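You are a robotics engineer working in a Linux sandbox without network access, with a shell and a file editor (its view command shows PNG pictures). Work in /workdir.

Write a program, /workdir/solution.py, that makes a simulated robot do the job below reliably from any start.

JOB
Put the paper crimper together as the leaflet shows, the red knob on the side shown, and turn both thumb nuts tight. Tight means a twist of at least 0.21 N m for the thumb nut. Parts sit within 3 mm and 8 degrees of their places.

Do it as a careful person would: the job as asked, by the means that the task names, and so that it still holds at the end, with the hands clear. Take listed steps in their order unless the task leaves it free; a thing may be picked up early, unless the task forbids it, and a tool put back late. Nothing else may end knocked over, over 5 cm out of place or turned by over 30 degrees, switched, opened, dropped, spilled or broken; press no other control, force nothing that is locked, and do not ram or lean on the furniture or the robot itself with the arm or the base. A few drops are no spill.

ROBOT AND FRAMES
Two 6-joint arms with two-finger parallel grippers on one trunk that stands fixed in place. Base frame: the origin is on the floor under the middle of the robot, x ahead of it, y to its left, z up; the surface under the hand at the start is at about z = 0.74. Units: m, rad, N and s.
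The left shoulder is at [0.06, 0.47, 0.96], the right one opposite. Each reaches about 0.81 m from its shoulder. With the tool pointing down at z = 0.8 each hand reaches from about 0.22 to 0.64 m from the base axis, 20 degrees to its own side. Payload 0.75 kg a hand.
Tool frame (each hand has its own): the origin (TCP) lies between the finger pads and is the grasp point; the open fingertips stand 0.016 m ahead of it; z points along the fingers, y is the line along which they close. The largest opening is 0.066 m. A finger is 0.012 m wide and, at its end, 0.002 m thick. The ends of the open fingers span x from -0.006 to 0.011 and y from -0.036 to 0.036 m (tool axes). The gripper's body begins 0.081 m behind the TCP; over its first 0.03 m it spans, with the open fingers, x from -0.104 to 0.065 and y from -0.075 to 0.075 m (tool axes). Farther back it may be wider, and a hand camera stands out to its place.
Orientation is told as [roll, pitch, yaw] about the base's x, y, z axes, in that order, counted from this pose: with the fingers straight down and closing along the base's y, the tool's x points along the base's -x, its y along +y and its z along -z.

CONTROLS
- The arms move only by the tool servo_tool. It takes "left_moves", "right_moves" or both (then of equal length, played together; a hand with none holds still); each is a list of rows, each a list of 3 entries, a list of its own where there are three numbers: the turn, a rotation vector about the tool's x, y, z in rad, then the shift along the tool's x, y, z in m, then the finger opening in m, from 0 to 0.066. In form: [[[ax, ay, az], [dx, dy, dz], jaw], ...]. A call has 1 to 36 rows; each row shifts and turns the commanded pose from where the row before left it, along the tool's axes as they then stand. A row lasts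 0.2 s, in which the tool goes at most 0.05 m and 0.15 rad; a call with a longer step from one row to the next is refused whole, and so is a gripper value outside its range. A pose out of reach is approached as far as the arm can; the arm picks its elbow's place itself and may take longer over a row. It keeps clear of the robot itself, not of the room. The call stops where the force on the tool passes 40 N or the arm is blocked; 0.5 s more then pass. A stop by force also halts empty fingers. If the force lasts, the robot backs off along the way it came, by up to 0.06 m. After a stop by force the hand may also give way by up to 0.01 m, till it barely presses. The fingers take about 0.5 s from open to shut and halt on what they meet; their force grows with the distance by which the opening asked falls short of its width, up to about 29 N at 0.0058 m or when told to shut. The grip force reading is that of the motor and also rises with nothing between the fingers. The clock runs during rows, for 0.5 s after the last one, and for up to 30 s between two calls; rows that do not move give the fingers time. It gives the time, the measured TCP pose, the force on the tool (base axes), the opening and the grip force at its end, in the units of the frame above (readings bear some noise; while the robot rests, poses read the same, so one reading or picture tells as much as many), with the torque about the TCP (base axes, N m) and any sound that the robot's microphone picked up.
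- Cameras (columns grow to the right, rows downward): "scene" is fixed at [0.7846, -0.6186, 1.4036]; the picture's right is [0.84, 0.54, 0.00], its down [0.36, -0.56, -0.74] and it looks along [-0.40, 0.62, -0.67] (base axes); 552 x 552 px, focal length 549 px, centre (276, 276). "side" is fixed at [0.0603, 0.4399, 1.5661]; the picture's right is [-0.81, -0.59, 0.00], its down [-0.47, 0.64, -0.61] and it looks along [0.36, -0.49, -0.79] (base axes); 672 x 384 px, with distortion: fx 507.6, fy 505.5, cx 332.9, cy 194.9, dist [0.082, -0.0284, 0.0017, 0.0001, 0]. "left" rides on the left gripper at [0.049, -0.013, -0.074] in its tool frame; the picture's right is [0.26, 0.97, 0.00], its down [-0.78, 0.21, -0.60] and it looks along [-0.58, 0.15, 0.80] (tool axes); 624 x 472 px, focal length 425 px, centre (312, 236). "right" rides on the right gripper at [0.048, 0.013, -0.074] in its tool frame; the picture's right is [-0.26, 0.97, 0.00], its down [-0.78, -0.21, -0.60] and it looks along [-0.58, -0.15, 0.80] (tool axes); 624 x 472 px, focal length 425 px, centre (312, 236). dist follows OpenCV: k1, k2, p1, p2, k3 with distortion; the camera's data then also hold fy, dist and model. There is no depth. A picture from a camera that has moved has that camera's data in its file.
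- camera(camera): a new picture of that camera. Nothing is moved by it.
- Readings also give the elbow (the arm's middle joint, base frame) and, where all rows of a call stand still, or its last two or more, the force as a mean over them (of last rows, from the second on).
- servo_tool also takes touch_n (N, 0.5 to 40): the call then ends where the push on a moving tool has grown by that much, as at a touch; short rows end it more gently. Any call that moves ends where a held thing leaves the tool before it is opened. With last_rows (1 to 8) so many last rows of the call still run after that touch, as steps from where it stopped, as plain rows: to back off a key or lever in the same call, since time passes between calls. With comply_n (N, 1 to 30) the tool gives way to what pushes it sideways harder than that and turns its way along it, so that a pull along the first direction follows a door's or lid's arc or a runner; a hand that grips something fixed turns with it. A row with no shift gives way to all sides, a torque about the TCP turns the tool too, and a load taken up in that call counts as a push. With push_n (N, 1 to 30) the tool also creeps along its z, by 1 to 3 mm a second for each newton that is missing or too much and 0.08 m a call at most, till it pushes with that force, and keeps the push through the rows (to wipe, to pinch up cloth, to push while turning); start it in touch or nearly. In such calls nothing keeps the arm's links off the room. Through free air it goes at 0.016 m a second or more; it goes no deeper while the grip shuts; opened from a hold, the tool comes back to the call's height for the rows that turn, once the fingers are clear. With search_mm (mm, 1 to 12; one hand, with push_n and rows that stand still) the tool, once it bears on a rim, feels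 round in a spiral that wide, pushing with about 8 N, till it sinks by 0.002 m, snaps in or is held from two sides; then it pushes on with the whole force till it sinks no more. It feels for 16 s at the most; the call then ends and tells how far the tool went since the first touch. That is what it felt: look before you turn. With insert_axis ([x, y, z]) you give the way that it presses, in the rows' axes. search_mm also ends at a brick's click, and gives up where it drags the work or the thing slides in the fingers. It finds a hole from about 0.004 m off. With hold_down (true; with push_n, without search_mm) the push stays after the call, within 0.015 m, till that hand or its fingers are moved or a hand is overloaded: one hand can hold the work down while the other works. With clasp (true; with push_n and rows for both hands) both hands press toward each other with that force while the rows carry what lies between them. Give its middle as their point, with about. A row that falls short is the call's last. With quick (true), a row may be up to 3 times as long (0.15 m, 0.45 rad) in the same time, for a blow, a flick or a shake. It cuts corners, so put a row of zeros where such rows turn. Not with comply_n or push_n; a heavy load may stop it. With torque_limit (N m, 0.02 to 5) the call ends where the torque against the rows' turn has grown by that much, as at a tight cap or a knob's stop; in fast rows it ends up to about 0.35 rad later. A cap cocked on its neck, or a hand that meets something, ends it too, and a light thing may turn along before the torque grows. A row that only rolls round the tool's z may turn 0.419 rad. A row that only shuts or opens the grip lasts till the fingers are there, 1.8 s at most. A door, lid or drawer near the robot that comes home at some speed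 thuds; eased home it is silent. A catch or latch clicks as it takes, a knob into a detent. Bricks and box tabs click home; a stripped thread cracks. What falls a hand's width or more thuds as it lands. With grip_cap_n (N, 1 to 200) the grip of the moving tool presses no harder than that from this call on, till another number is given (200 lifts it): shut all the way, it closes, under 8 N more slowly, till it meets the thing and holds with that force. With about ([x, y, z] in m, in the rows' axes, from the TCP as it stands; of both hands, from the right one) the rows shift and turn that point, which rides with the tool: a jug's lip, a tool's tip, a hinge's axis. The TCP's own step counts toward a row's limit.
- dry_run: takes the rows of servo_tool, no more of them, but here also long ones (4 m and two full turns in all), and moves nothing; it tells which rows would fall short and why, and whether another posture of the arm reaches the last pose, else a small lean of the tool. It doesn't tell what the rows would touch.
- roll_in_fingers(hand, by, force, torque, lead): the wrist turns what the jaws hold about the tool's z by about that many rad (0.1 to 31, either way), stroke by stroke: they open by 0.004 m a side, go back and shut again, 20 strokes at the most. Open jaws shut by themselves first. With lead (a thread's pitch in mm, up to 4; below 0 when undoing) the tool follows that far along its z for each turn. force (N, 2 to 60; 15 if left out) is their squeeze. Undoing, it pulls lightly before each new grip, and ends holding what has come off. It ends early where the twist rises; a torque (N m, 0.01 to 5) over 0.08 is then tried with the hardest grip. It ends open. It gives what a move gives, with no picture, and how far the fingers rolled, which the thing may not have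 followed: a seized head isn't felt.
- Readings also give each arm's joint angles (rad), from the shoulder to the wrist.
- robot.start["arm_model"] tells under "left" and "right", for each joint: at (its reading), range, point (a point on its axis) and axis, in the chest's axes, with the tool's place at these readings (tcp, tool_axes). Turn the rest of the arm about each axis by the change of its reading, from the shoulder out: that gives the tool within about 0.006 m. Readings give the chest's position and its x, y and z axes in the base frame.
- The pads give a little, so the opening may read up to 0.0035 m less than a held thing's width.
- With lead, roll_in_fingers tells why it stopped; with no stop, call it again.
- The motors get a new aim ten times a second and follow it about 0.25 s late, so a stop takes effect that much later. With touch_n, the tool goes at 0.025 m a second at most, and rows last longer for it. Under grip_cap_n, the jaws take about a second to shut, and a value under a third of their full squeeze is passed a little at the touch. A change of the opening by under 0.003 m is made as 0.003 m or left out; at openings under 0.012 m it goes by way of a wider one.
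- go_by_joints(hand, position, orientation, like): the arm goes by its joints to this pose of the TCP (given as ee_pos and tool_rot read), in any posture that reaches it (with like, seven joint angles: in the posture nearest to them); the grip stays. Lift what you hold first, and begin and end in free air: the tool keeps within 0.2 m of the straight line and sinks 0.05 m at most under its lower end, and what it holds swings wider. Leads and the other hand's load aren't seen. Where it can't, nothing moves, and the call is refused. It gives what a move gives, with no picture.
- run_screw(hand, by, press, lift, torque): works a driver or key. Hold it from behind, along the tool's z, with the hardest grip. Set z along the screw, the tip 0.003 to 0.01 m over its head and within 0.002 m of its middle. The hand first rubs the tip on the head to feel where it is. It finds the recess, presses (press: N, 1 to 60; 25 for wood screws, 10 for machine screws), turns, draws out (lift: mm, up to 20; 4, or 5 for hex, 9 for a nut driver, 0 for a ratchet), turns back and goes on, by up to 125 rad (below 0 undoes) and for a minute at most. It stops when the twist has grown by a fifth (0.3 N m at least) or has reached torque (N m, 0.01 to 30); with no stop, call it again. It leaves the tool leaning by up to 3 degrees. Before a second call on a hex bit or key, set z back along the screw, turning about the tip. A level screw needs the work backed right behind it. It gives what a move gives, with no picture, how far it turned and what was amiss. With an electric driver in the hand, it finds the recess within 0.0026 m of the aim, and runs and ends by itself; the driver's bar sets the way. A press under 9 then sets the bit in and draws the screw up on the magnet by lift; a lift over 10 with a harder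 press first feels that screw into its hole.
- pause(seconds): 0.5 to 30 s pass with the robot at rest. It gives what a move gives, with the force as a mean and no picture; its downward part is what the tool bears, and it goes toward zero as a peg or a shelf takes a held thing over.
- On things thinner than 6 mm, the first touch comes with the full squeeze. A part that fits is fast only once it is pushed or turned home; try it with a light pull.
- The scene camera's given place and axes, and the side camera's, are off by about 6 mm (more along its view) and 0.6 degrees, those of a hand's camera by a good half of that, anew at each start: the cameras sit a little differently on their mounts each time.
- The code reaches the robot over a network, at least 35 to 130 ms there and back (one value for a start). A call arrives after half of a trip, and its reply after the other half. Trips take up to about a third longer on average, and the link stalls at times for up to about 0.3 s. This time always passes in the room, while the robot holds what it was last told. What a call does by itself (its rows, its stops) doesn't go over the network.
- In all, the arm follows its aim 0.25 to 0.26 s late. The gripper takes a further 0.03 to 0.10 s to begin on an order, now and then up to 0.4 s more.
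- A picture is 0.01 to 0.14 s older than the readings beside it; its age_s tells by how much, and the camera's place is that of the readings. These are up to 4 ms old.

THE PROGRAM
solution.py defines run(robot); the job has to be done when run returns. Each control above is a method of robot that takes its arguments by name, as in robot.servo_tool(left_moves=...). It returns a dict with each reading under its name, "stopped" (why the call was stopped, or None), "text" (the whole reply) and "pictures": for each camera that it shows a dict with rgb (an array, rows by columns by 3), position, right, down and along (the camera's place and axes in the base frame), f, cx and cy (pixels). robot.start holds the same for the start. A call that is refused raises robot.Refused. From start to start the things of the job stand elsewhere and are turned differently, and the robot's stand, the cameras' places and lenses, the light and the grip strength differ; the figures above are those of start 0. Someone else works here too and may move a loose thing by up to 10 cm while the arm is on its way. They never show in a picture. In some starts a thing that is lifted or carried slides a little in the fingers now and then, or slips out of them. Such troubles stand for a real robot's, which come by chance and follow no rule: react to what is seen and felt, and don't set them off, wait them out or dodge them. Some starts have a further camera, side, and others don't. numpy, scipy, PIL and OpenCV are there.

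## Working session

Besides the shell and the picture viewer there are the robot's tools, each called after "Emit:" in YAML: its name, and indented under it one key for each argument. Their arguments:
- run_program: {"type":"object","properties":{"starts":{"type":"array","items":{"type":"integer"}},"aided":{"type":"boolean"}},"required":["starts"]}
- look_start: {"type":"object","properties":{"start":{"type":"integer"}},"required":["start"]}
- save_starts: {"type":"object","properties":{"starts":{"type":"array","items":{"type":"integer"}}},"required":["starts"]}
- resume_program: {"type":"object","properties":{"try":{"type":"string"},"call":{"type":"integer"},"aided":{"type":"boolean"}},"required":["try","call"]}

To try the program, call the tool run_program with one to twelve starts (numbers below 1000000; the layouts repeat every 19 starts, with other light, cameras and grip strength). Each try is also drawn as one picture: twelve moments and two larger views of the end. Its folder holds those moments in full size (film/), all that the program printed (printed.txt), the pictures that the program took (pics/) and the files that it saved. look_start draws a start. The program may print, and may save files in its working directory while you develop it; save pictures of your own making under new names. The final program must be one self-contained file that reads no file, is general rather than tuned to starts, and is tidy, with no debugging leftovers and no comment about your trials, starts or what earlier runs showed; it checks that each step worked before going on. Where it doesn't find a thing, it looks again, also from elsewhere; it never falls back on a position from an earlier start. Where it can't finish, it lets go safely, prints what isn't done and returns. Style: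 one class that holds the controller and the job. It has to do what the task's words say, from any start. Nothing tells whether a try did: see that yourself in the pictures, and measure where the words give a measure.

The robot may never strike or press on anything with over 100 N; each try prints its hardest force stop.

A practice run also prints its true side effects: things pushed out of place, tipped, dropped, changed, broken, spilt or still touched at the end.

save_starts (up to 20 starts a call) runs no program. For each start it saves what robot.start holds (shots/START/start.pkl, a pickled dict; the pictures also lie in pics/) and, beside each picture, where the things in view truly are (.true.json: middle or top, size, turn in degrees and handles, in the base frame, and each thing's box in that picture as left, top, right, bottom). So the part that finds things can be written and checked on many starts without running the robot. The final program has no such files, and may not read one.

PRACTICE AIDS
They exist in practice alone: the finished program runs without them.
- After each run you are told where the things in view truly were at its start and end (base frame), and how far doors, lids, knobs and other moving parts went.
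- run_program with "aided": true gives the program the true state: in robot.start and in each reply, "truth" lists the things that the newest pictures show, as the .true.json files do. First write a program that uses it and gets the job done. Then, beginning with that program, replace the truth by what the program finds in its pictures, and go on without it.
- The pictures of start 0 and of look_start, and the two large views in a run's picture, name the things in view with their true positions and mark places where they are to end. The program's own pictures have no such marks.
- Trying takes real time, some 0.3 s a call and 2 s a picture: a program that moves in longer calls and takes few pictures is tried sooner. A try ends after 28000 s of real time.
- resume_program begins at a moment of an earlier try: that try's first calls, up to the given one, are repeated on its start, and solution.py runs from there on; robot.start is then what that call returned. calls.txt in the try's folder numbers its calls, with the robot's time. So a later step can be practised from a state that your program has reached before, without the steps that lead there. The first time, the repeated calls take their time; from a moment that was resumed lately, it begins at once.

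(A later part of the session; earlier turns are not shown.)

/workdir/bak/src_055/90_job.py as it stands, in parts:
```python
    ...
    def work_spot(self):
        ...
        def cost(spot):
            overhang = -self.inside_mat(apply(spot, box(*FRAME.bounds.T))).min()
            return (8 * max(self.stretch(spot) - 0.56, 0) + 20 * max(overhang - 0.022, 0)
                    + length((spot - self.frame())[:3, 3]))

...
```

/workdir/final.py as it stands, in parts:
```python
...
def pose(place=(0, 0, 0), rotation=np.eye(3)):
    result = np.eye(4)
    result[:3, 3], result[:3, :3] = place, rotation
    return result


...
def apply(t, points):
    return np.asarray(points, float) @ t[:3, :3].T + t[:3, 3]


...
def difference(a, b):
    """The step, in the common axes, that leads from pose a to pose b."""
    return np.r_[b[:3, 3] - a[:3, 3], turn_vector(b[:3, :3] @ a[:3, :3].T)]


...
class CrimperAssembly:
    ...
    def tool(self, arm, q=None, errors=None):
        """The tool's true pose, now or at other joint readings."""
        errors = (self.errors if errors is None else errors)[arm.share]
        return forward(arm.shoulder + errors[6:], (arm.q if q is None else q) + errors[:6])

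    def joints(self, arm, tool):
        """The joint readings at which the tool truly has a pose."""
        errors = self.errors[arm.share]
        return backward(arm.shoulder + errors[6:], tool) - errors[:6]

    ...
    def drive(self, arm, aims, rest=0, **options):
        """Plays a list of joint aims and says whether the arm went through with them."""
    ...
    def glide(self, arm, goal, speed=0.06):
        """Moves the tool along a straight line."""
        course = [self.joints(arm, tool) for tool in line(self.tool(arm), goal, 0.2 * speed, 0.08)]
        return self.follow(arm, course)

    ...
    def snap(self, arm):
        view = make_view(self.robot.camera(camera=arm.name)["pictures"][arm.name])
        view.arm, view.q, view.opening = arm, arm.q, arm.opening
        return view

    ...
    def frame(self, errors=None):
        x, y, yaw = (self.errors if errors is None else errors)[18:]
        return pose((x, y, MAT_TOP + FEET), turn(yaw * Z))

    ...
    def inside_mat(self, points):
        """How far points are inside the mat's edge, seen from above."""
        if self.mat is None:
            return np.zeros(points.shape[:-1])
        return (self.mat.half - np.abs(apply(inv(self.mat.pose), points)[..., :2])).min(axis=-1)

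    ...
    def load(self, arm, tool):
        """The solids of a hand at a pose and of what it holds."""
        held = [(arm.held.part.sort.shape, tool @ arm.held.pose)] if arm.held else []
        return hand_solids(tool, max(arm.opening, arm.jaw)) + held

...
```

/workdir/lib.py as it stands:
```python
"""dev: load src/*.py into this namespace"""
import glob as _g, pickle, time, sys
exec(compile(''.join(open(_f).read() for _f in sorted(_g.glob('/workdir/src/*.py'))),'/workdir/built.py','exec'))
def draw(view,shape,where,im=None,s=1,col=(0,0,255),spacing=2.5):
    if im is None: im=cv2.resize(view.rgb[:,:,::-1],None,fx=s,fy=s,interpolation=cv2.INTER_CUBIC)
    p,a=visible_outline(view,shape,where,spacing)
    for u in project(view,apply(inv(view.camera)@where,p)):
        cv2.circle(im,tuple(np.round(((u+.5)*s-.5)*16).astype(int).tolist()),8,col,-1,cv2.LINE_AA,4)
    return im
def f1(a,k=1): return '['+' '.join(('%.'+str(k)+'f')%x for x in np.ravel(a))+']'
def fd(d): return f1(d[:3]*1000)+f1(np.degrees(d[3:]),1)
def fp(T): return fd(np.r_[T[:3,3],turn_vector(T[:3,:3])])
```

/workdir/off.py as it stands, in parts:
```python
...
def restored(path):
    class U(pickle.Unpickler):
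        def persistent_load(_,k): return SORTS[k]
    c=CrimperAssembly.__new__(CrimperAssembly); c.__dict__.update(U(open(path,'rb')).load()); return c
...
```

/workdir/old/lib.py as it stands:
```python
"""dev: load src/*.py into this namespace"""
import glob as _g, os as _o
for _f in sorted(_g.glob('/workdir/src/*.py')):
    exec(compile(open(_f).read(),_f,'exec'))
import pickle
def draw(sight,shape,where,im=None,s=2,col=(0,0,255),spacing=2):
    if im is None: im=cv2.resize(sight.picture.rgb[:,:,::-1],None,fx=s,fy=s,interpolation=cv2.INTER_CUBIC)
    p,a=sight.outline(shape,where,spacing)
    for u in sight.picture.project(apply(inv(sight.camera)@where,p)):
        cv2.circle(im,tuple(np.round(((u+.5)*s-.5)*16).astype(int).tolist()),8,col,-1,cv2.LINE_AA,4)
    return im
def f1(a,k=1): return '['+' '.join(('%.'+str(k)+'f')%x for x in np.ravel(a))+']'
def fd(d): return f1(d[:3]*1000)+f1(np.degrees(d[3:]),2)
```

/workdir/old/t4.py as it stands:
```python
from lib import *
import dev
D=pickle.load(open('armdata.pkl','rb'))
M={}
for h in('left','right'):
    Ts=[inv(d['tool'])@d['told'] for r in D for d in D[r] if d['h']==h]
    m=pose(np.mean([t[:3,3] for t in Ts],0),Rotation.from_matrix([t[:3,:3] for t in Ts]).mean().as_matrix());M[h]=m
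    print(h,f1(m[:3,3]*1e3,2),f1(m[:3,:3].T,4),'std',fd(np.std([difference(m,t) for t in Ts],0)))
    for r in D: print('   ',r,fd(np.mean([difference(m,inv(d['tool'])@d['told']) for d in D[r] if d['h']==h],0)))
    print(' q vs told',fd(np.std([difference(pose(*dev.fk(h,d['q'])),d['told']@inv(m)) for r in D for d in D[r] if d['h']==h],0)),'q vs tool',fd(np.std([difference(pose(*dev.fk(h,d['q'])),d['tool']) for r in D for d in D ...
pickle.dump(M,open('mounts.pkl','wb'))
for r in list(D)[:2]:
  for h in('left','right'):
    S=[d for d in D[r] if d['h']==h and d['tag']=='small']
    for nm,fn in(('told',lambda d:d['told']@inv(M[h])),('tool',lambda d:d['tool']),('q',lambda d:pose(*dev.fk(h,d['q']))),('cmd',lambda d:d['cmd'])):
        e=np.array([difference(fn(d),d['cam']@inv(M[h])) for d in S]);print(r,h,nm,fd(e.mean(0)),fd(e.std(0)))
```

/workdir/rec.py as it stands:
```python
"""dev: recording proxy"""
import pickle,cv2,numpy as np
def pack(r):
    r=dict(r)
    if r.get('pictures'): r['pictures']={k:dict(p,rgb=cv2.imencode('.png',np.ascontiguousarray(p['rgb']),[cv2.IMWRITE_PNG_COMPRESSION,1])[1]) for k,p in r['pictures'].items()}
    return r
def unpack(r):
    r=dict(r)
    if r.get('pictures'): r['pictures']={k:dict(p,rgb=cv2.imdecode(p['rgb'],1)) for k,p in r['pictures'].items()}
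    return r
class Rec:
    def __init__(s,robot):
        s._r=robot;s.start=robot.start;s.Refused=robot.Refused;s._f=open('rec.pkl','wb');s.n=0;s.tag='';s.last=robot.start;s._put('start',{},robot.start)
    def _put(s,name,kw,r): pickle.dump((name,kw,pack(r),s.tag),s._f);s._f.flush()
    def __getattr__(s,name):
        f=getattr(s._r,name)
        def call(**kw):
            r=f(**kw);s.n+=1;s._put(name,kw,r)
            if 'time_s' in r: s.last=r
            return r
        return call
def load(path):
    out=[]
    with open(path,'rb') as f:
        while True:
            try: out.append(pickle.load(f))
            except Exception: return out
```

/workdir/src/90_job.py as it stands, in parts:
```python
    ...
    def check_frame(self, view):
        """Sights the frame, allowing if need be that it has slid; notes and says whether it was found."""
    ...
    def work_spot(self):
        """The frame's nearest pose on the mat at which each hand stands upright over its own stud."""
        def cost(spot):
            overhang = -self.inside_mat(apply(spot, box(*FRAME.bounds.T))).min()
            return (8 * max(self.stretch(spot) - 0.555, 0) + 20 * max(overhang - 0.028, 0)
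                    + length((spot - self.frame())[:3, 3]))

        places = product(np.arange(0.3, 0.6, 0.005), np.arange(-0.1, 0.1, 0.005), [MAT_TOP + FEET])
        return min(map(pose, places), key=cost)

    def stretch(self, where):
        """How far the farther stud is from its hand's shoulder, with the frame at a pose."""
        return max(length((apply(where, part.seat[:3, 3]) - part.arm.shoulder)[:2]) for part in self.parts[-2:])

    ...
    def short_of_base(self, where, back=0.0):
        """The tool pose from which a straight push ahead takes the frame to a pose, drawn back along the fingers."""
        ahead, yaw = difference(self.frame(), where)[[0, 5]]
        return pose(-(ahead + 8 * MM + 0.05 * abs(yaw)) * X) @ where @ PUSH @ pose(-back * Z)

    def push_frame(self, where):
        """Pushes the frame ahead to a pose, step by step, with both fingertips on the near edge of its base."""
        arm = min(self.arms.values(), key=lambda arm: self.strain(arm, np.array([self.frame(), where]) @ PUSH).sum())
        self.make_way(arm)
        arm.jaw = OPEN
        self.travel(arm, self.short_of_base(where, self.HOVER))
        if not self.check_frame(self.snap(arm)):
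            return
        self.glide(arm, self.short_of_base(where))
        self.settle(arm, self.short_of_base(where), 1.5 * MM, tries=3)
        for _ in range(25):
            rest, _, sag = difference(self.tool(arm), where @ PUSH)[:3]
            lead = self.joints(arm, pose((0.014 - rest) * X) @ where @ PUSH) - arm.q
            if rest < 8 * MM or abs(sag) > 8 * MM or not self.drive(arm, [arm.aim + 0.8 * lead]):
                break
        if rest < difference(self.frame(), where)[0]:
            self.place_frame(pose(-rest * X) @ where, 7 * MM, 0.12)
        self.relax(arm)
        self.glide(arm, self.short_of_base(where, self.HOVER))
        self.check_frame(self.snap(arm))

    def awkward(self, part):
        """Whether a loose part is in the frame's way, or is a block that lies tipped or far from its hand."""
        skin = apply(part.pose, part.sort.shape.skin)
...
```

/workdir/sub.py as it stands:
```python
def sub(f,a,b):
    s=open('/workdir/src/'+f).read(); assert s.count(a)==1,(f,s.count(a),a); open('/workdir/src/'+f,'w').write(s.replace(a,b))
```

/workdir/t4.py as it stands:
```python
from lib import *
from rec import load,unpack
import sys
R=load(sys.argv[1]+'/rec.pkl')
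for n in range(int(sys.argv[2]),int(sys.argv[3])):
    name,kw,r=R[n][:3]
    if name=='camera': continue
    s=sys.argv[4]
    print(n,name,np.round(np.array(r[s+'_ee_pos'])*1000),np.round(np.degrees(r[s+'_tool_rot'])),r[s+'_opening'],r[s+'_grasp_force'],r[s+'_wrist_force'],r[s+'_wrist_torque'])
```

Emit:
run_program:
  starts: [229,238,248,257,240,245,235]

```text
start 229: the program ran to its end; ended at 1035 s after 603 calls; force stops 0; side effects: none; picture: runs/056_start229/film.png
truly, at the start (base frame, m): roller with red knob middle [0.472, -0.322, 0.767], turned 153.0 degrees; plain roller middle [0.654, -0.285, 0.777], turned -90.0 degrees; brass spacer block middle [0.387, -0.065, 0.758], turned -99.0 degrees; nylon pressure block middle [0.4, -0.11, 0.757], turned -36.0 degrees; brass spacer block middle [0.557, -0.132, 0.758], turned 15.0 degrees; nylon pressure block middle [0.495, 0.215, 0.757], turned -131.0 degrees; crimper bridge middle [0.65, 0.235, 0.761], turned -90.0 degrees; feed plate middle [0.555, 0.285, 0.762], turned -90.0 degrees; thumb nut middle [0.398, 0.347, 0.756], turned -178.0 degrees; thumb nut middle [0.459, -0.414, 0.756], turned -117.0 degrees; crimper frame middle [0.568, -0.025, 0.808], turned -90.0 degrees; crimper project board middle [0.55, -0.025, 0.759], turned -90.0 degrees
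truly, at the end (base frame, m): roller with red knob middle [0.586, -0.035, 0.791], turned -90.0 degrees; plain roller middle [0.587, -0.021, 0.822], turned -90.0 degrees; brass spacer block middle [0.587, 0.037, 0.806], turned -90.0 degrees; nylon pressure block middle [0.587, -0.078, 0.836], turned -90.0 degrees; brass spacer block middle [0.586, -0.078, 0.806], turned 90.0 degrees; nylon pressure block middle [0.588, 0.037, 0.836], turned -90.0 degrees; crimper bridge middle [0.587, -0.02, 0.849], turned -90.0 degrees; feed plate middle [0.532, -0.02, 0.797], turned -90.0 degrees; thumb nut middle [0.57, 0.037, 0.861], turned -59.0 degrees; thumb nut middle [0.603, -0.079, 0.861], turned -82.0 degrees
The crimper is put together and both nuts are tight.

start 238: the program ran to its end; ended at 1049 s after 624 calls; force stops 0; side effects: none; picture: runs/056_start238/film.png
truly, at the start (base frame, m): roller with red knob middle [0.569, -0.3, 0.777], turned -90.0 degrees; plain roller middle [0.654, -0.285, 0.777], turned -90.0 degrees; brass spacer block middle [0.411, -0.143, 0.758], turned 61.0 degrees; nylon pressure block middle [0.437, -0.099, 0.757], turned -22.0 degrees; brass spacer block middle [0.393, -0.296, 0.758], turned -180.0 degrees; nylon pressure block middle [0.429, -0.026, 0.757], turned 72.0 degrees; crimper bridge middle [0.65, 0.235, 0.761], turned -90.0 degrees; feed plate middle [0.555, 0.285, 0.762], turned -90.0 degrees; thumb nut middle [0.406, 0.336, 0.756], turned 68.0 degrees; thumb nut middle [0.418, -0.383, 0.756], turned -51.0 degrees; crimper frame middle [0.568, -0.025, 0.808], turned -90.0 degrees; crimper project board middle [0.55, -0.025, 0.759], turned -90.0 degrees
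truly, at the end (base frame, m): roller with red knob middle [0.584, -0.036, 0.791], turned -90.0 degrees; plain roller middle [0.584, -0.021, 0.822], turned -90.0 degrees; brass spacer block middle [0.584, 0.037, 0.806], turned 90.0 degrees; nylon pressure block middle [0.584, -0.079, 0.836], turned -90.0 degrees; brass spacer block middle [0.584, -0.079, 0.806], turned 90.0 degrees; nylon pressure block middle [0.585, 0.037, 0.836], turned 90.0 degrees; crimper bridge middle [0.585, -0.02, 0.849], turned -90.0 degrees; feed plate middle [0.529, -0.021, 0.797], turned -90.0 degrees; thumb nut middle [0.567, 0.037, 0.861], turned 139.0 degrees; thumb nut middle [0.601, -0.079, 0.861], turned -16.0 degrees
The crimper is put together and both nuts are tight.

start 248: the program ran to its end; ended at 942 s after 567 calls; force stops 0; side effects: none; picture: runs/056_start248/film.png
truly, at the start (base frame, m): roller with red knob middle [0.472, -0.322, 0.767], turned 153.0 degrees; plain roller middle [0.654, -0.285, 0.777], turned -90.0 degrees; brass spacer block middle [0.387, -0.065, 0.758], turned -99.0 degrees; nylon pressure block middle [0.4, -0.11, 0.757], turned -36.0 degrees; brass spacer block middle [0.557, -0.132, 0.758], turned 15.0 degrees; nylon pressure block middle [0.495, 0.215, 0.757], turned -131.0 degrees; crimper bridge middle [0.65, 0.235, 0.761], turned -90.0 degrees; feed plate middle [0.555, 0.285, 0.762], turned -90.0 degrees; thumb nut middle [0.398, 0.347, 0.756], turned -178.0 degrees; thumb nut middle [0.459, -0.414, 0.756], turned -117.0 degrees; crimper frame middle [0.568, -0.025, 0.808], turned -90.0 degrees; crimper project board middle [0.55, -0.025, 0.759], turned -90.0 degrees
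truly, at the end (base frame, m): roller with red knob middle [0.589, -0.032, 0.791], turned -90.0 degrees; plain roller middle [0.59, -0.017, 0.822], turned -90.0 degrees; brass spacer block middle [0.59, 0.041, 0.806], turned -90.0 degrees; nylon pressure block middle [0.59, -0.075, 0.836], turned -90.0 degrees; brass spacer block middle [0.59, -0.075, 0.806], turned -90.0 degrees; nylon pressure block middle [0.59, 0.041, 0.836], turned -90.0 degrees; crimper bridge middle [0.591, -0.017, 0.849], turned -90.0 degrees; feed plate middle [0.535, -0.017, 0.797], turned -90.0 degrees; thumb nut middle [0.573, 0.041, 0.861], turned 83.0 degrees; thumb nut middle [0.607, -0.075, 0.861], turned -84.0 degrees
The crimper is put together and both nuts are tight.

start 257: the program ran to its end; ended at 1131 s after 691 calls; force stops 0; side effects: none; picture: runs/056_start257/film.png
truly, at the start (base frame, m): roller with red knob middle [0.569, -0.3, 0.777], turned -90.0 degrees; plain roller middle [0.654, -0.285, 0.777], turned -90.0 degrees; brass spacer block middle [0.411, -0.143, 0.758], turned 61.0 degrees; nylon pressure block middle [0.437, -0.099, 0.757], turned -22.0 degrees; brass spacer block middle [0.393, -0.296, 0.758], turned -180.0 degrees; nylon pressure block middle [0.429, -0.026, 0.757], turned 72.0 degrees; crimper bridge middle [0.65, 0.235, 0.761], turned -90.0 degrees; feed plate middle [0.555, 0.285, 0.762], turned -90.0 degrees; thumb nut middle [0.406, 0.336, 0.756], turned 68.0 degrees; thumb nut middle [0.418, -0.383, 0.756], turned -51.0 degrees; crimper frame middle [0.568, -0.025, 0.808], turned -90.0 degrees; crimper project board middle [0.55, -0.025, 0.759], turned -90.0 degrees
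truly, at the end (base frame, m): roller with red knob middle [0.452, -0.029, 0.79], turned -90.0 degrees; plain roller middle [0.452, -0.014, 0.821], turned -90.0 degrees; brass spacer block middle [0.452, 0.044, 0.806], turned -90.0 degrees; nylon pressure block middle [0.452, -0.072, 0.835], turned -90.0 degrees; brass spacer block middle [0.452, -0.072, 0.806], turned 90.0 degrees; nylon pressure block middle [0.451, 0.044, 0.835], turned 90.0 degrees; crimper bridge middle [0.451, -0.014, 0.848], turned -90.0 degrees; feed plate middle [0.398, -0.014, 0.795], turned -90.0 degrees; thumb nut middle [0.434, 0.044, 0.86], turned 3.0 degrees; thumb nut middle [0.468, -0.072, 0.861], turned -39.0 degrees
Stopped: the crimper does not slide back to where its frame stood
The crimper is put together and both nuts are tight.

start 240: the program ran to its end; ended at 1000 s after 611 calls; force stops 0; side effects: none; picture: runs/056_start240/film.png
truly, at the start (base frame, m): roller with red knob middle [0.536, -0.297, 0.767], turned -2.0 degrees; plain roller middle [0.554, -0.185, 0.777], turned -90.0 degrees; brass spacer block middle [0.352, 0.044, 0.758], turned -38.0 degrees; nylon pressure block middle [0.393, 0.314, 0.757], turned 134.0 degrees; brass spacer block middle [0.312, -0.059, 0.758], turned 119.0 degrees; nylon pressure block middle [0.37, 0.13, 0.757], turned -2.0 degrees; crimper bridge middle [0.55, 0.335, 0.761], turned -90.0 degrees; feed plate middle [0.455, 0.385, 0.762], turned -90.0 degrees; thumb nut middle [0.297, 0.344, 0.756], turned 138.0 degrees; thumb nut middle [0.331, -0.242, 0.756], turned 29.0 degrees; crimper frame middle [0.468, 0.075, 0.808], turned -90.0 degrees; crimper project board middle [0.45, 0.075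, 0.759], turned -90.0 degrees
truly, at the end (base frame, m): roller with red knob middle [0.487, 0.058, 0.791], turned -90.0 degrees; plain roller middle [0.488, 0.073, 0.822], turned -90.0 degrees; brass spacer block middle [0.487, 0.131, 0.806], turned -90.0 degrees; nylon pressure block middle [0.488, 0.131, 0.836], turned 90.0 degrees; brass spacer block middle [0.488, 0.015, 0.806], turned 90.0 degrees; nylon pressure block middle [0.488, 0.015, 0.836], turned -90.0 degrees; crimper bridge middle [0.488, 0.073, 0.849], turned -89.0 degrees; feed plate middle [0.433, 0.072, 0.797], turned -90.0 degrees; thumb nut middle [0.47, 0.131, 0.861], turned 78.0 degrees; thumb nut middle [0.505, 0.015, 0.861], turned -3.0 degrees
The crimper is put together and both nuts are tight.

start 245: the program ran to its end; ended at 1011 s after 633 calls; force stops 0; side effects: none; picture: runs/056_start245/film.png
truly, at the start (base frame, m): roller with red knob middle [0.519, -0.2, 0.777], turned -90.0 degrees; plain roller middle [0.604, -0.185, 0.777], turned -90.0 degrees; brass spacer block middle [0.314, -0.053, 0.751], turned 111.0 degrees; nylon pressure block middle [0.311, 0.054, 0.751], turned 78.0 degrees; brass spacer block middle [0.425, 0.027, 0.758], turned 58.0 degrees; nylon pressure block middle [0.432, 0.269, 0.757], turned -54.0 degrees; crimper bridge middle [0.6, 0.335, 0.761], turned -90.0 degrees; feed plate middle [0.505, 0.385, 0.762], turned -90.0 degrees; thumb nut middle [0.381, 0.405, 0.756], turned -107.0 degrees; thumb nut middle [0.403, -0.26, 0.756], turned 20.0 degrees; crimper frame middle [0.518, 0.075, 0.808], turned -90.0 degrees; crimper project board middle [0.5, 0.075, 0.759], turned -90.0 degrees
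truly, at the end (base frame, m): roller with red knob middle [0.532, 0.056, 0.791], turned -90.0 degrees; plain roller middle [0.533, 0.071, 0.822], turned -90.0 degrees; brass spacer block middle [0.532, 0.013, 0.806], turned 90.0 degrees; nylon pressure block middle [0.533, 0.013, 0.836], turned 90.0 degrees; brass spacer block middle [0.532, 0.129, 0.806], turned 90.0 degrees; nylon pressure block middle [0.532, 0.129, 0.836], turned -90.0 degrees; crimper bridge middle [0.531, 0.071, 0.849], turned -90.0 degrees; feed plate middle [0.478, 0.071, 0.797], turned 90.0 degrees; thumb nut middle [0.515, 0.13, 0.861], turned 169.0 degrees; thumb nut middle [0.55, 0.014, 0.861], turned -32.0 degrees
The crimper is put together and both nuts are tight.

start 235: the program ran to its end; ended at 1073 s after 643 calls; force stops 0; side effects: none; picture: runs/056_start235/film.png
truly, at the start (base frame, m): roller with red knob middle [0.412, -0.248, 0.767], turned 1.0 degrees; plain roller middle [0.604, -0.185, 0.777], turned -90.0 degrees; brass spacer block middle [0.428, 0.247, 0.758], turned -73.0 degrees; nylon pressure block middle [0.335, -0.041, 0.757], turned 3.0 degrees; brass spacer block middle [0.458, -0.164, 0.758], turned -111.0 degrees; nylon pressure block middle [0.312, 0.023, 0.75], turned -10.0 degrees; crimper bridge middle [0.6, 0.335, 0.761], turned -90.0 degrees; feed plate middle [0.505, 0.385, 0.762], turned -90.0 degrees; thumb nut middle [0.388, 0.379, 0.756], turned -101.0 degrees; thumb nut middle [0.414, -0.325, 0.756], turned -144.0 degrees; crimper frame middle [0.518, 0.075, 0.808], turned -90.0 degrees; crimper project board middle [0.5, 0.075, 0.759], turned -90.0 degrees
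truly, at the end (base frame, m): roller with red knob middle [0.536, 0.053, 0.791], turned -90.0 degrees; plain roller middle [0.537, 0.068, 0.822], turned -90.0 degrees; brass spacer block middle [0.537, 0.126, 0.806], turned -90.0 degrees; nylon pressure block middle [0.537, 0.01, 0.836], turned -90.0 degrees; brass spacer block middle [0.536, 0.01, 0.806], turned 90.0 degrees; nylon pressure block middle [0.537, 0.126, 0.836], turned -90.0 degrees; crimper bridge middle [0.537, 0.068, 0.849], turned 90.0 degrees; feed plate middle [0.482, 0.068, 0.797], turned 90.0 degrees; thumb nut middle [0.52, 0.126, 0.861], turned -52.0 degrees; thumb nut middle [0.553, 0.01, 0.861], turned -167.0 degrees
The crimper is put together and both nuts are tight.
```

```bash
cd /workdir; grep -n "haul\|draw_frame\|push_frame\|put_back\|!!" runs/056_start257/log.txt | cut -c1-150; sed -n '/>put_back/,$p' runs/056_start257/log.txt | head -40 | cut -c1-130; ls runs/056_start257/film
```

```text
168:  95   164 CHECKPOINT draw_frame
169:  95   164 >draw_frame [435 -15 750] 
178: 106   186  haul r [435 -15 750] -> None jaw 14.6 grip 20 frame [433.3 -15.9 -0.1]
184: 111   191 draw_frame [435 -15 750]  -> None [446.6 -18.4 -11.1]
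185: 111   191 CHECKPOINT draw_frame
186: 111   191 >draw_frame [435 -15 750] 
195: 118   205  haul l [435 -15 750] -> None jaw 11.9 grip 20 frame [436.7 -15.0 -0.8]
201: 123   209 draw_frame [435 -15 750]  -> None [435.0 -14.8 -0.3]
672: 406   722   !! stopped in row 19 (left hand): the torque grew by the amount asked; the commanded pose is now the measured one ["left joints allow
782: 532   955   !! stopped in row 12 (right hand): the torque grew by the amount asked; the commanded pose is now the measured one ["right joints all
790: 569   995   !! stopped in row 3 (right hand): the torque grew by the amount asked; the commanded pose is now the measured one ["right joints allo
809: 591  1023   !! stopped in row 7 (left hand): the torque grew by the amount asked; the commanded pose is now the measured one ["left joints allow 
828: 614  1051   !! stopped in row 3 (right hand): the torque grew by the amount asked; the commanded pose is now the measured one ["right joints allo
838: 624  1059 CHECKPOINT put_back
839: 624  1059 >put_back [588 -22 750]
840: 624  1059  >push_frame [588 -13 750]
845: 638  1079   !! stopped in row 1 (right hand): the arm was blocked (hand on something outside); the commanded pose is now the measured one ["right
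848: 641  1082  push_frame [588 -13 750] -> None [442.6 -11.1 0.7]
849: 641  1082  >push_frame [588 -11 750]
854: 653  1093   !! stopped in row 1 (right hand): the arm was blocked (hand on something outside); the commanded pose is now the measured one ["right
857: 656  1096  push_frame [588 -11 750] -> None [444.9 -10.9 0.8]
858: 656  1096  >push_frame [588 -11 750]
863: 668  1107   !! stopped in row 1 (right hand): the arm was blocked (hand on something outside); the commanded pose is now the measured one ["right
866: 671  1110  push_frame [588 -11 750] -> None [450.6 -10.9 0.9]
867: 671  1110  >push_frame [588 -11 750]
872: 685  1122   !! stopped in row 1 (right hand): the arm was blocked (hand on something outside); the commanded pose is now the measured one ["right
875: 688  1125  push_frame [588 -11 750] -> None [454.9 -11.3 0.8]
 624  1059 >put_back [588 -22 750]
 624  1059  >push_frame [588 -13 750]
 626  1068   travel r [307 -13 825] -> True [0.6 -0.9 -1.5][-0.0 -0.2 0.2]
 627  1068   sight_frame  -> m0.84 n363 [-0.2 -1.2 -1.7][-0.1 0.1 0.1] 
 628  1070   glide r [336 -13 772] -> True [1.1 -1.1 -1.1][-0.3 -0.2 0.4]
 630  1072   settle r [336 -13 772] 0.0015 -> True [-0.9 0.8 0.2][0.4 0.2 -0.1]
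 638  1079   !! stopped in row 1 (right hand): the arm was blocked (hand on something outside); the commanded pose is now the meas
 640  1082   glide r [316 -13 825] -> True [-0.1 -1.6 4.7][0.3 0.2 -0.1]
 641  1082   sight_frame  -> m0.84 n334 [1.6 1.5 -0.3][-0.0 -0.0 0.4] 
 641  1082  push_frame [588 -13 750] -> None [442.6 -11.1 0.7]
 641  1082  >push_frame [588 -11 750]
 643  1084   travel r [317 -12 825] -> True [-0.5 -0.4 0.6][0.0 -0.1 0.2]
 644  1084   sight_frame  -> m0.86 n329 [0.3 -0.3 0.1][-0.0 -0.0 -0.0] 
 645  1086   glide r [345 -12 772] -> True [0.8 0.8 -0.8][-0.3 -0.3 0.0]
 645  1086   settle r [345 -12 772] 0.0015 -> True [0.8 0.8 -0.8][-0.3 -0.3 0.0]
 653  1093   !! stopped in row 1 (right hand): the arm was blocked (hand on something outside); the commanded pose is now the meas
 655  1096   glide r [320 -12 825] -> True [0.3 -1.9 4.1][0.4 -0.1 -0.5]
 656  1096   sight_frame  -> m0.84 n352 [-0.0 0.2 -0.1][-0.0 -0.0 0.5] 
 656  1096  push_frame [588 -11 750] -> None [444.9 -10.9 0.8]
 656  1096  >push_frame [588 -11 750]
 658  1098   travel r [319 -11 825] -> True [1.0 0.2 1.5][0.1 -0.1 -0.0]
 659  1098   sight_frame  -> m0.85 n330 [-0.1 -0.2 -0.2][-0.0 -0.0 -0.1] 
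 660  1100   glide r [348 -11 772] -> True [-0.4 -0.6 -0.8][-0.0 -0.1 0.0]
 660  1100   settle r [348 -11 772] 0.0015 -> True [-0.4 -0.6 -0.8][-0.0 -0.1 0.0]
 668  1107   !! stopped in row 1 (right hand): the arm was blocked (hand on something outside); the commanded pose is now the meas
 670  1110   glide r [324 -11 825] -> True [0.3 0.4 4.6][0.7 -0.1 -0.3]
 671  1110   sight_frame  -> m0.86 n325 [1.2 -0.1 -0.1][-0.0 -0.0 0.6] 
 671  1110  push_frame [588 -11 750] -> None [450.6 -10.9 0.9]
 671  1110  >push_frame [588 -11 750]
 673  1112   travel r [325 -12 825] -> True [1.6 0.2 0.9][0.2 -0.1 0.0]
 674  1112   sight_frame  -> m0.84 n329 [-0.0 0.2 0.3][0.0 -0.0 -0.1] 
 675  1114   glide r [353 -11 772] -> True [1.5 -1.5 -1.6][-0.2 -0.0 0.4]
 677  1115   settle r [353 -11 772] 0.0015 -> True [-0.1 0.6 0.3][0.2 0.0 0.3]
 685  1122   !! stopped in row 1 (right hand): the arm was blocked (hand on something outside); the commanded pose is now the meas
 687  1125   glide r [329 -12 825] -> True [-0.1 -0.3 5.5][0.5 -0.5 -0.3]
 688  1125   sight_frame  -> m0.87 n337 [0.6 -0.4 -0.0][-0.0 -0.0 0.5] 
 688  1125  push_frame [588 -11 750] -> None [454.9 -11.3 0.8]
 690  1130 travel r [240 -420 1000] -> True [-2.4 -0.6 0.2][0.1 -0.1 0.1]
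00_0s.png
01_68s.png
02_109s.png
03_136s.png
04_195s.png
05_275s.png
06_384s.png
07_527s.png
08_741s.png
09_870s.png
10_1016s.png
11_1131s.png
```

View /workdir/runs/056_start257/film.png

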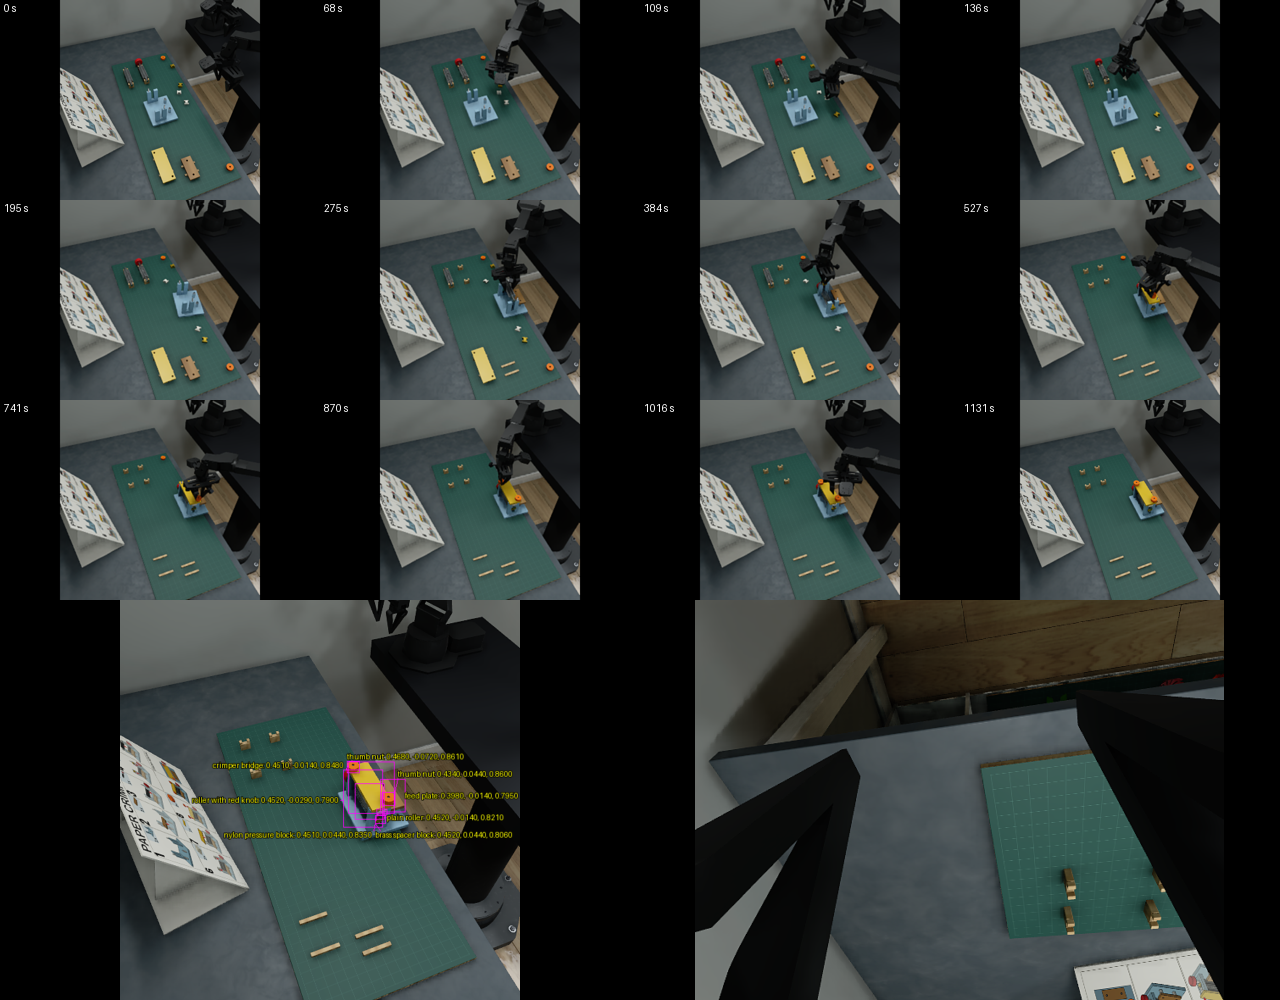

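```bash
cd /workdir && ls shots | head -30; python - <<'E'
import json,glob
for f in sorted(glob.glob('shots/10/pics/*scene*.true.json')+glob.glob('shots/10/*scene*.true.json')):
    d=json.load(open(f))
    for t in (d if isinstance(d,list) else d.get('things',d)):
        if 'board' in t['name'] or 'frame' in t['name']: print(t)
E
for s in 229 238 248 257; do echo $s; grep "haul\| draw_frame\| push_frame\|put_back\| tighten" runs/056_start$s/log.txt | grep -v CHECK | cut -c1-150; done
```

```text
0
1
10
11
12
13
14
15
16
17
18
2
3
4
5
6
7
8
9
{'name': 'crimper frame', 'centre': [0.568, -0.025, 0.808], 'size': [0.15, 0.125, 0.118], 'yaw': -90.0, 'tilt': 0, 'foot_top_z': [0.749, 0.867], 'box': [236, 218, 320, 315]}
{'name': 'crimper project board', 'centre': [0.55, -0.025, 0.759], 'size': [0.82, 0.34, 0.039], 'yaw': -90.0, 'tilt': 0, 'foot_top_z': [0.74, 0.779], 'box': [139, 131, 449, 517]}
229
  88   171  haul r [440 -15 750] -> None jaw 12.8 grip 24 frame [441.5 -20.5 -0.5]
  93   175 draw_frame [440 -15 750]  -> None [447.5 -19.8 -4.5]
 401   704 tighten thumb.l 0.1153 -> None [449.5 -17.9 -6.4]
 527   940 tighten thumb.r 0.1153 -> None [448.8 -18.7 -7.8]
 553   970 tighten thumb.l 0.1153 -> None [449.2 -18.1 -7.6]
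 578  1001 tighten thumb.r 0.1153 -> None [449.0 -18.2 -7.7]
 578  1001 >put_back [592 -21 750]
 601  1029  push_frame [592 -18 750] -> None [593.6 -15.7 0.2]
 601  1029 put_back [592 -21 750] -> None [593.6 -15.7 0.2]
238
 125   209  haul r [435 -15 750] -> None jaw 11.9 grip 33 frame [438.0 -18.8 -1.0]
 130   214 draw_frame [435 -15 750]  -> None [439.8 -19.1 -2.4]
 420   714 tighten thumb.l 0.1153 -> None [441.9 -16.3 -2.7]
 543   948 tighten thumb.r 0.1153 -> None [445.4 -16.2 -1.6]
 564   974 tighten thumb.l 0.1153 -> None [444.8 -16.6 -1.2]
 599  1016 tighten thumb.r 0.1153 -> None [444.7 -17.0 -1.3]
 599  1016 >put_back [588 -22 750]
 622  1043  push_frame [588 -17 750] -> None [588.0 -16.6 0.2]
 622  1043 put_back [588 -22 750] -> None [588.0 -16.6 0.2]
248
  82   152  haul r [440 -15 750] -> None jaw 12.2 grip 32 frame [442.6 -19.0 -0.6]
  87   156 draw_frame [440 -15 750]  -> None [439.6 -14.1 -2.5]
 370   631 tighten thumb.l 0.1153 -> None [440.6 -12.7 -2.3]
 499   862 tighten thumb.r 0.1153 -> None [442.2 -13.7 -2.8]
 520   886 tighten thumb.l 0.1153 -> None [443.2 -14.6 -2.4]
 541   910 tighten thumb.r 0.1153 -> None [443.2 -14.7 -2.6]
 541   910 >put_back [590 -19 750]
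 565   936  push_frame [590 -15 750] -> None [594.7 -12.1 0.7]
 565   936 put_back [590 -19 750] -> None [594.7 -12.1 0.7]
257
 106   186  haul r [435 -15 750] -> None jaw 14.6 grip 20 frame [433.3 -15.9 -0.1]
 111   191 draw_frame [435 -15 750]  -> None [446.6 -18.4 -11.1]
 118   205  haul l [435 -15 750] -> None jaw 11.9 grip 20 frame [436.7 -15.0 -0.8]
 123   209 draw_frame [435 -15 750]  -> None [435.0 -14.8 -0.3]
 431   745 tighten thumb.l 0.1153 -> None [433.8 -9.8 -2.6]
 581  1005 tighten thumb.r 0.1153 -> None [436.3 -11.8 -0.8]
 603  1033 tighten thumb.l 0.1153 -> None [434.5 -11.8 -1.0]
 624  1059 tighten thumb.r 0.1153 -> None [434.0 -12.7 -1.5]
 624  1059 >put_back [588 -22 750]
 641  1082  push_frame [588 -13 750] -> None [442.6 -11.1 0.7]
 656  1096  push_frame [588 -11 750] -> None [444.9 -10.9 0.8]
 671  1110  push_frame [588 -11 750] -> None [450.6 -10.9 0.9]
 688  1125  push_frame [588 -11 750] -> None [454.9 -11.3 0.8]
```

```bash
cd /workdir && ./py t4.py runs/056_start257 628 690 right | cut -c1-110; grep -n "def map_mat" -A32 src/*.py | cut -d- -f3- | cut -c1-130
```

```text
628 servo_tool [340. -26. 772.] [  2. -26.  -8.] 0.066 0.0 [-2.3, -5.6, 2.5] [-0.12, 0.05, -0.09]
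629 servo_tool [341. -25. 771.] [  2. -27.  -8.] 0.066 0.0 [-1.0, -0.2, 2.2] [0.04, 0.03, -0.04]
630 servo_tool [342. -27. 770.] [  1. -27.  -8.] 0.066 0.1 [-0.1, 0.5, 1.3] [0.2, 0.05, 0.02]
631 servo_tool [349. -33. 767.] [  0. -26.  -7.] 0.066 0.0 [-5.0, -6.6, 2.9] [-0.2, -0.03, -0.13]
632 servo_tool [350. -22. 766.] [  2. -25.  -8.] 0.066 0.1 [-9.9, -1.3, 1.6] [-0.1, 0.08, -0.32]
633 servo_tool [354. -22. 766.] [  2. -25.  -8.] 0.066 0.0 [-14.3, -2.9, 2.3] [-0.11, 0.35, -0.47]
634 servo_tool [355. -23. 766.] [  1. -25.  -7.] 0.066 0.1 [-23.4, -8.9, 1.1] [0.24, 0.21, -0.2]
635 servo_tool [356. -22. 768.] [  1. -26.  -7.] 0.066 0.0 [-27.5, -7.5, 3.5] [0.12, 0.4, -0.43]
636 servo_tool [357. -20. 769.] [  2. -26.  -7.] 0.066 0.0 [-31.6, -7.8, 1.7] [-0.09, 0.25, -0.77]
637 servo_tool [357. -19. 770.] [  2. -26.  -7.] 0.066 0.0 [-32.9, -4.2, 1.5] [-0.07, 0.36, -0.93]
638 servo_tool [358. -20. 770.] [  2. -26.  -7.] 0.066 0.0 [-2.0, -5.0, 0.2] [0.08, 0.0, -0.02]
639 servo_tool [358. -19. 770.] [  2. -26.  -7.] 0.066 0.2 [-1.6, -2.9, 0.5] [-0.02, 0.05, -0.05]
640 servo_tool [321. -25. 818.] [  1. -27.  -7.] 0.066 0.0 [3.7, 8.6, -3.8] [0.14, -0.05, 0.11]
642 go_by_joints [319. -26. 822.] [  1. -26.  -8.] 0.066 0.0 [3.3, 9.0, -3.7] [-0.12, -0.02, -0.07]
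643 servo_tool [322. -24. 822.] [  1. -26.  -8.] 0.066 0.0 [-3.0, -8.5, 1.8] [0.12, 0.04, 0.06]
645 servo_tool [350. -26. 771.] [  2. -26.  -8.] 0.066 0.0 [-3.6, -7.3, 2.4] [-0.15, 0.05, -0.11]
646 servo_tool [359. -23. 770.] [  2. -26.  -8.] 0.066 0.0 [-7.0, -8.2, 2.3] [0.14, 0.03, 0.13]
647 servo_tool [359. -21. 767.] [  2. -26.  -8.] 0.066 0.2 [-15.0, -10.1, 2.3] [0.14, 0.06, 0.13]
648 servo_tool [359. -19. 766.] [  1. -26.  -7.] 0.066 0.1 [-20.0, -9.4, 2.6] [0.18, 0.09, 0.01]
649 servo_tool [359. -19. 766.] [  1. -26.  -7.] 0.066 0.0 [-25.5, -4.5, 1.6] [0.1, 0.27, -0.19]
650 servo_tool [360. -19. 766.] [  1. -26.  -7.] 0.066 0.1 [-28.9, -5.6, 1.5] [0.17, 0.29, -0.25]
651 servo_tool [362. -18. 766.] [  1. -26.  -7.] 0.066 0.1 [-28.6, 3.3, 1.3] [-0.05, 0.45, -0.76]
652 servo_tool [362. -17. 766.] [  2. -26.  -7.] 0.066 0.0 [-31.3, 5.1, 0.0] [-0.07, 0.35, -0.92]
653 servo_tool [361. -19. 766.] [  2. -26.  -7.] 0.066 0.0 [-2.7, -4.3, 0.4] [0.05, -0.01, 0.01]
654 servo_tool [361. -19. 766.] [  2. -26.  -7.] 0.066 0.0 [-1.4, -3.9, 0.5] [0.09, 0.02, 0.02]
655 servo_tool [325. -23. 819.] [  1. -26.  -7.] 0.066 0.1 [3.5, 8.8, -4.2] [0.12, -0.03, 0.12]
657 go_by_joints [324. -25. 821.] [  1. -26.  -8.] 0.066 0.1 [3.9, 10.0, -4.2] [0.01, -0.05, 0.02]
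658 servo_tool [323. -25. 821.] [  1. -26.  -8.] 0.066 0.2 [3.1, 10.1, -3.2] [-0.08, -0.03, -0.06]
660 servo_tool [353. -25. 770.] [  1. -26.  -8.] 0.066 0.0 [-2.7, -8.2, 3.0] [-0.19, 0.07, -0.1]
661 servo_tool [361. -23. 769.] [  1. -26.  -7.] 0.066 0.1 [-6.3, -8.1, 1.3] [-0.13, 0.0, 0.0]
662 servo_tool [361. -21. 766.] [  2. -26.  -8.] 0.066 0.1 [-14.3, -8.4, 1.6] [-0.06, 0.05, 0.05]
663 servo_tool [362. -20. 765.] [  2. -26.  -7.] 0.066 0.0 [-20.0, -5.8, 0.7] [-0.07, 0.09, -0.04]
664 servo_tool [362. -20. 765.] [  2. -25.  -7.] 0.066 0.1 [-27.1, -7.9, 1.0] [0.27, 0.18, -0.01]
665 servo_tool [363. -20. 766.] [  1. -26.  -7.] 0.066 0.0 [-30.5, -8.0, 1.2] [0.28, 0.38, -0.13]
666 servo_tool [364. -18. 768.] [  2. -26.  -7.] 0.066 0.0 [-32.4, -7.6, 0.3] [0.29, 0.38, -0.33]
667 servo_tool [366. -18. 769.] [  2. -27.  -7.] 0.066 0.1 [-33.3, -5.4, 1.5] [0.06, 0.29, -0.64]
668 servo_tool [366. -17. 770.] [  2. -27.  -7.] 0.066 0.1 [-2.2, -4.4, 0.5] [0.16, 0.01, 0.04]
669 servo_tool [366. -16. 771.] [  2. -27.  -7.] 0.066 0.0 [-2.0, -3.5, 1.1] [0.16, 0.04, 0.03]
670 servo_tool [329. -25. 818.] [  1. -26.  -7.] 0.066 0.0 [4.6, 8.5, -3.9] [0.13, -0.08, 0.13]
672 go_by_joints [328. -26. 820.] [  1. -26.  -7.] 0.066 0.1 [2.9, 6.5, -4.4] [0.1, -0.02, 0.08]
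673 servo_tool [328. -25. 821.] [  1. -26.  -8.] 0.066 0.2 [1.6, 1.7, -3.8] [0.11, 0.05, 0.02]
675 servo_tool [357. -24. 771.] [  2. -27.  -8.] 0.066 0.1 [-4.5, -7.3, 1.7] [-0.18, 0.05, -0.07]
676 servo_tool [360. -23. 771.] [  2. -27.  -8.] 0.066 0.0 [-0.7, 0.8, 2.5] [-0.08, 0.06, -0.05]
677 servo_tool [359. -26. 769.] [  1. -27.  -8.] 0.066 0.0 [1.3, 0.6, 1.4] [0.11, -0.03, 0.1]
678 servo_tool [366. -32. 766.] [  0. -26.  -8.] 0.066 0.1 [-5.3, -7.6, 2.4] [-0.09, -0.04, 0.0]
679 servo_tool [367. -24. 765.] [  1. -26.  -7.] 0.066 0.2 [-11.7, -8.5, 2.8] [-0.18, 0.09, -0.1]
680 servo_tool [367. -19. 765.] [  2. -25.  -7.] 0.066 0.1 [-21.4, -8.9, 2.6] [0.08, 0.11, 0.06]
681 servo_tool [367. -18. 765.] [  2. -25.  -7.] 0.066 0.0 [-25.8, -5.9, 1.1] [0.3, 0.34, 0.02]
682 servo_tool [368. -17. 766.] [  2. -26.  -7.] 0.066 0.0 [-24.3, -2.5, -0.3] [0.25, 0.27, -0.35]
683 servo_tool [371. -18. 767.] [  2. -26.  -7.] 0.066 0.1 [-27.1, 4.0, 0.2] [-0.03, 0.36, -0.71]
684 servo_tool [371. -18. 766.] [  2. -26.  -7.] 0.066 0.1 [-28.8, 0.5, -0.1] [0.29, 0.36, -0.66]
685 servo_tool [371. -19. 766.] [  1. -27.  -7.] 0.066 0.1 [-2.0, -4.5, 0.1] [0.16, 0.02, -0.01]
686 servo_tool [371. -19. 767.] [  1. -27.  -7.] 0.066 0.0 [-1.8, -5.0, -0.1] [0.23, 0.02, 0.0]
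687 servo_tool [334. -25. 817.] [  1. -26.  -7.] 0.066 0.0 [3.8, 9.1, -3.4] [0.14, -0.07, 0.12]
689 go_by_joints [333. -24. 821.] [  1. -26.  -8.] 0.066 0.0 [4.1, 9.5, -4.1] [0.17, 0.01, 0.05]
src/75_find.py:4:    def map_mat(self, views):
        """Takes the mat's extent from where its green lies in the views."""
        pixels = (np.argwhere(shrunk(self.tint(self.orient(view)).colours["green"], 1).T) for view in views)
        points = np.vstack([cast(view, green, MAT_TOP) for view, green in zip(views, pixels)])
        cells = np.histogram2d(*points.T[:2], bins=(500, 1000), range=((0, 1), (-1, 1)))[0] > 0
        patches = cv2.findContours(np.uint8(grown(shrunk(cells, 2), 2)), cv2.RETR_EXTERNAL, cv2.CHAIN_APPROX_NONE)[0]
        (x, y), size, angle = cv2.minAreaRect(np.float32(max(patches, key=cv2.contourArea)[:, 0, ::-1] + 0.5))
        self.mat = Record(pose=pose((2 * MM * x, 2 * MM * y - 1, MAT_TOP), turn(angle * DEG * Z)),
                          half=(np.array(size) + 0.5) * MM)

    def inside_mat(self, points):
        """How far points are inside the mat's edge, seen from above."""
        if self.mat is None:
            return np.zeros(points.shape[:-1])
        return (self.mat.half - np.abs(apply(inv(self.mat.pose), points)[..., :2])).min(axis=-1)

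    def height(self, shape, where):
        """How far a solid is above the mat or the table."""
        points = apply(where, shape.skin)
        return (points[:, 2] - np.where(self.inside_mat(points) > 0, MAT_TOP, TABLE_TOP)).min()

    def seated(self, but=None):
        return [(part.sort.shape, self.frame() @ part.seat) for part in self.parts if part.seated and part is not but]

    def loose(self, but=None):
        parts = [(part.sort.shape, part.pose) for part in self.parts if part.pose is not None and part is not but]
        return parts + [(CRADLE, where) for where in self.cradles]

    def things(self, but=None):
        """The (solid, pose) of everything on the table."""
        return [(FRAME, self.frame())] + self.seated(but) + self.loose(but)

    def lies(self, sort, place):
```

```bash
cd /workdir && cat > e.py <<'E'
from sub import sub
sub('90_job.py','''max(overhang - 0.028, 0)''','''max(overhang - 0.022, 0)''')
sub('90_job.py','''np.arange(0.3, 0.6, 0.005), np.arange(-0.1, 0.1, 0.005)''','''np.arange(0.3, 0.6, 0.002), np.arange(-0.1, 0.1, 0.004)''')
sub('90_job.py','''        """The frame's nearest pose on the mat at which each hand stands upright over its own stud."""''',
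'''        """The frame's nearest pose, with its feet on the mat, at which each hand stands upright over its own stud."""''')
sub('90_job.py','''        for _ in range(25):
            rest, _, sag = difference(self.tool(arm), where @ PUSH)[:3]
            lead = self.joints(arm, pose((0.014 - rest) * X) @ where @ PUSH) - arm.q
            if rest < 8 * MM or abs(sag) > 8 * MM or not self.drive(arm, [arm.aim + 0.8 * lead]):
                break
''','''        blocked = False
        for _ in range(25):
            rest, _, sag = difference(self.tool(arm), where @ PUSH)[:3]
            if blocked or rest < 8 * MM or abs(sag) > 8 * MM:
                break
            lead = self.joints(arm, pose((0.014 - rest) * X) @ where @ PUSH) - arm.q
            blocked = not self.drive(arm, [arm.aim + 0.8 * lead])
''')
sub('90_job.py','''        self.glide(arm, self.short_of_base(where, self.HOVER))
        self.check_frame(self.snap(arm))
''','''        self.glide(arm, self.short_of_base(where, self.HOVER))
        if blocked:
            raise RuntimeError("the crimper catches on its way back to where its frame stood")
        self.check_frame(self.snap(arm))
''')
E
python e.py && ./build dev; cat > /tmp/w2.py <<'E'
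from off import *
import time
for d in sorted(glob.glob('runs/056_*')):
    f=min(glob.glob(d+'/state_*.pkl'),key=lambda p:int(p.split('_')[-1][:-4]))
    c=restored(f); t=time.time(); s=c.work_spot()
    print(d,f1(c.frame()[:2,3]*1e3,0),f1(s[:2,3]*1e3,0),'s%.0f o%.0f t%.1f'%(c.stretch(s)*1e3,-c.inside_mat(apply(s, box(*FRAME.bounds.T))).min()*1e3,time.time()-t))
E
./py /tmp/w2.py; for s in 229 238 248 257 240 245 235; do echo $s $(grep -c " haul " runs/056_start$s/log.txt) $(grep -c " >shift" runs/056_start$s/log.txt) $(grep -c " >take" runs/056_start$s/log.txt) $(grep -c " wiggle" runs/056_start$s/log.txt) $(grep -c " >push_frame" runs/056_start$s/log.txt); grep "wrench" runs/056_start$s/log.txt | awk '{printf "%s ",$NF}'; echo; done
```

```text
1619 lines
runs/056_start229 [592 -21] [444 -16] s564 o22 t0.4
runs/056_start235 [530 73] [430 -16] s555 o-28 t0.3
runs/056_start238 [588 -22] [442 -16] s563 o21 t0.3
runs/056_start240 [490 79] [414 0] s554 o-48 t0.3
runs/056_start245 [536 73] [430 -16] s555 o-20 t0.4
runs/056_start248 [590 -19] [444 -16] s564 o21 t0.3
runs/056_start257 [588 -22] [442 -16] s563 o20 t0.4
229 1 3 13 1 1
True True True True 
238 1 6 16 2 1
True True True True 
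248 1 3 13 4 1
True True True True 
257 2 4 14 7 4
True False True True True 
240 2 5 15 1 1
True True True True 
245 2 3 13 3 1
True False True True True 
235 3 3 13 9 1
True True True False True 
```

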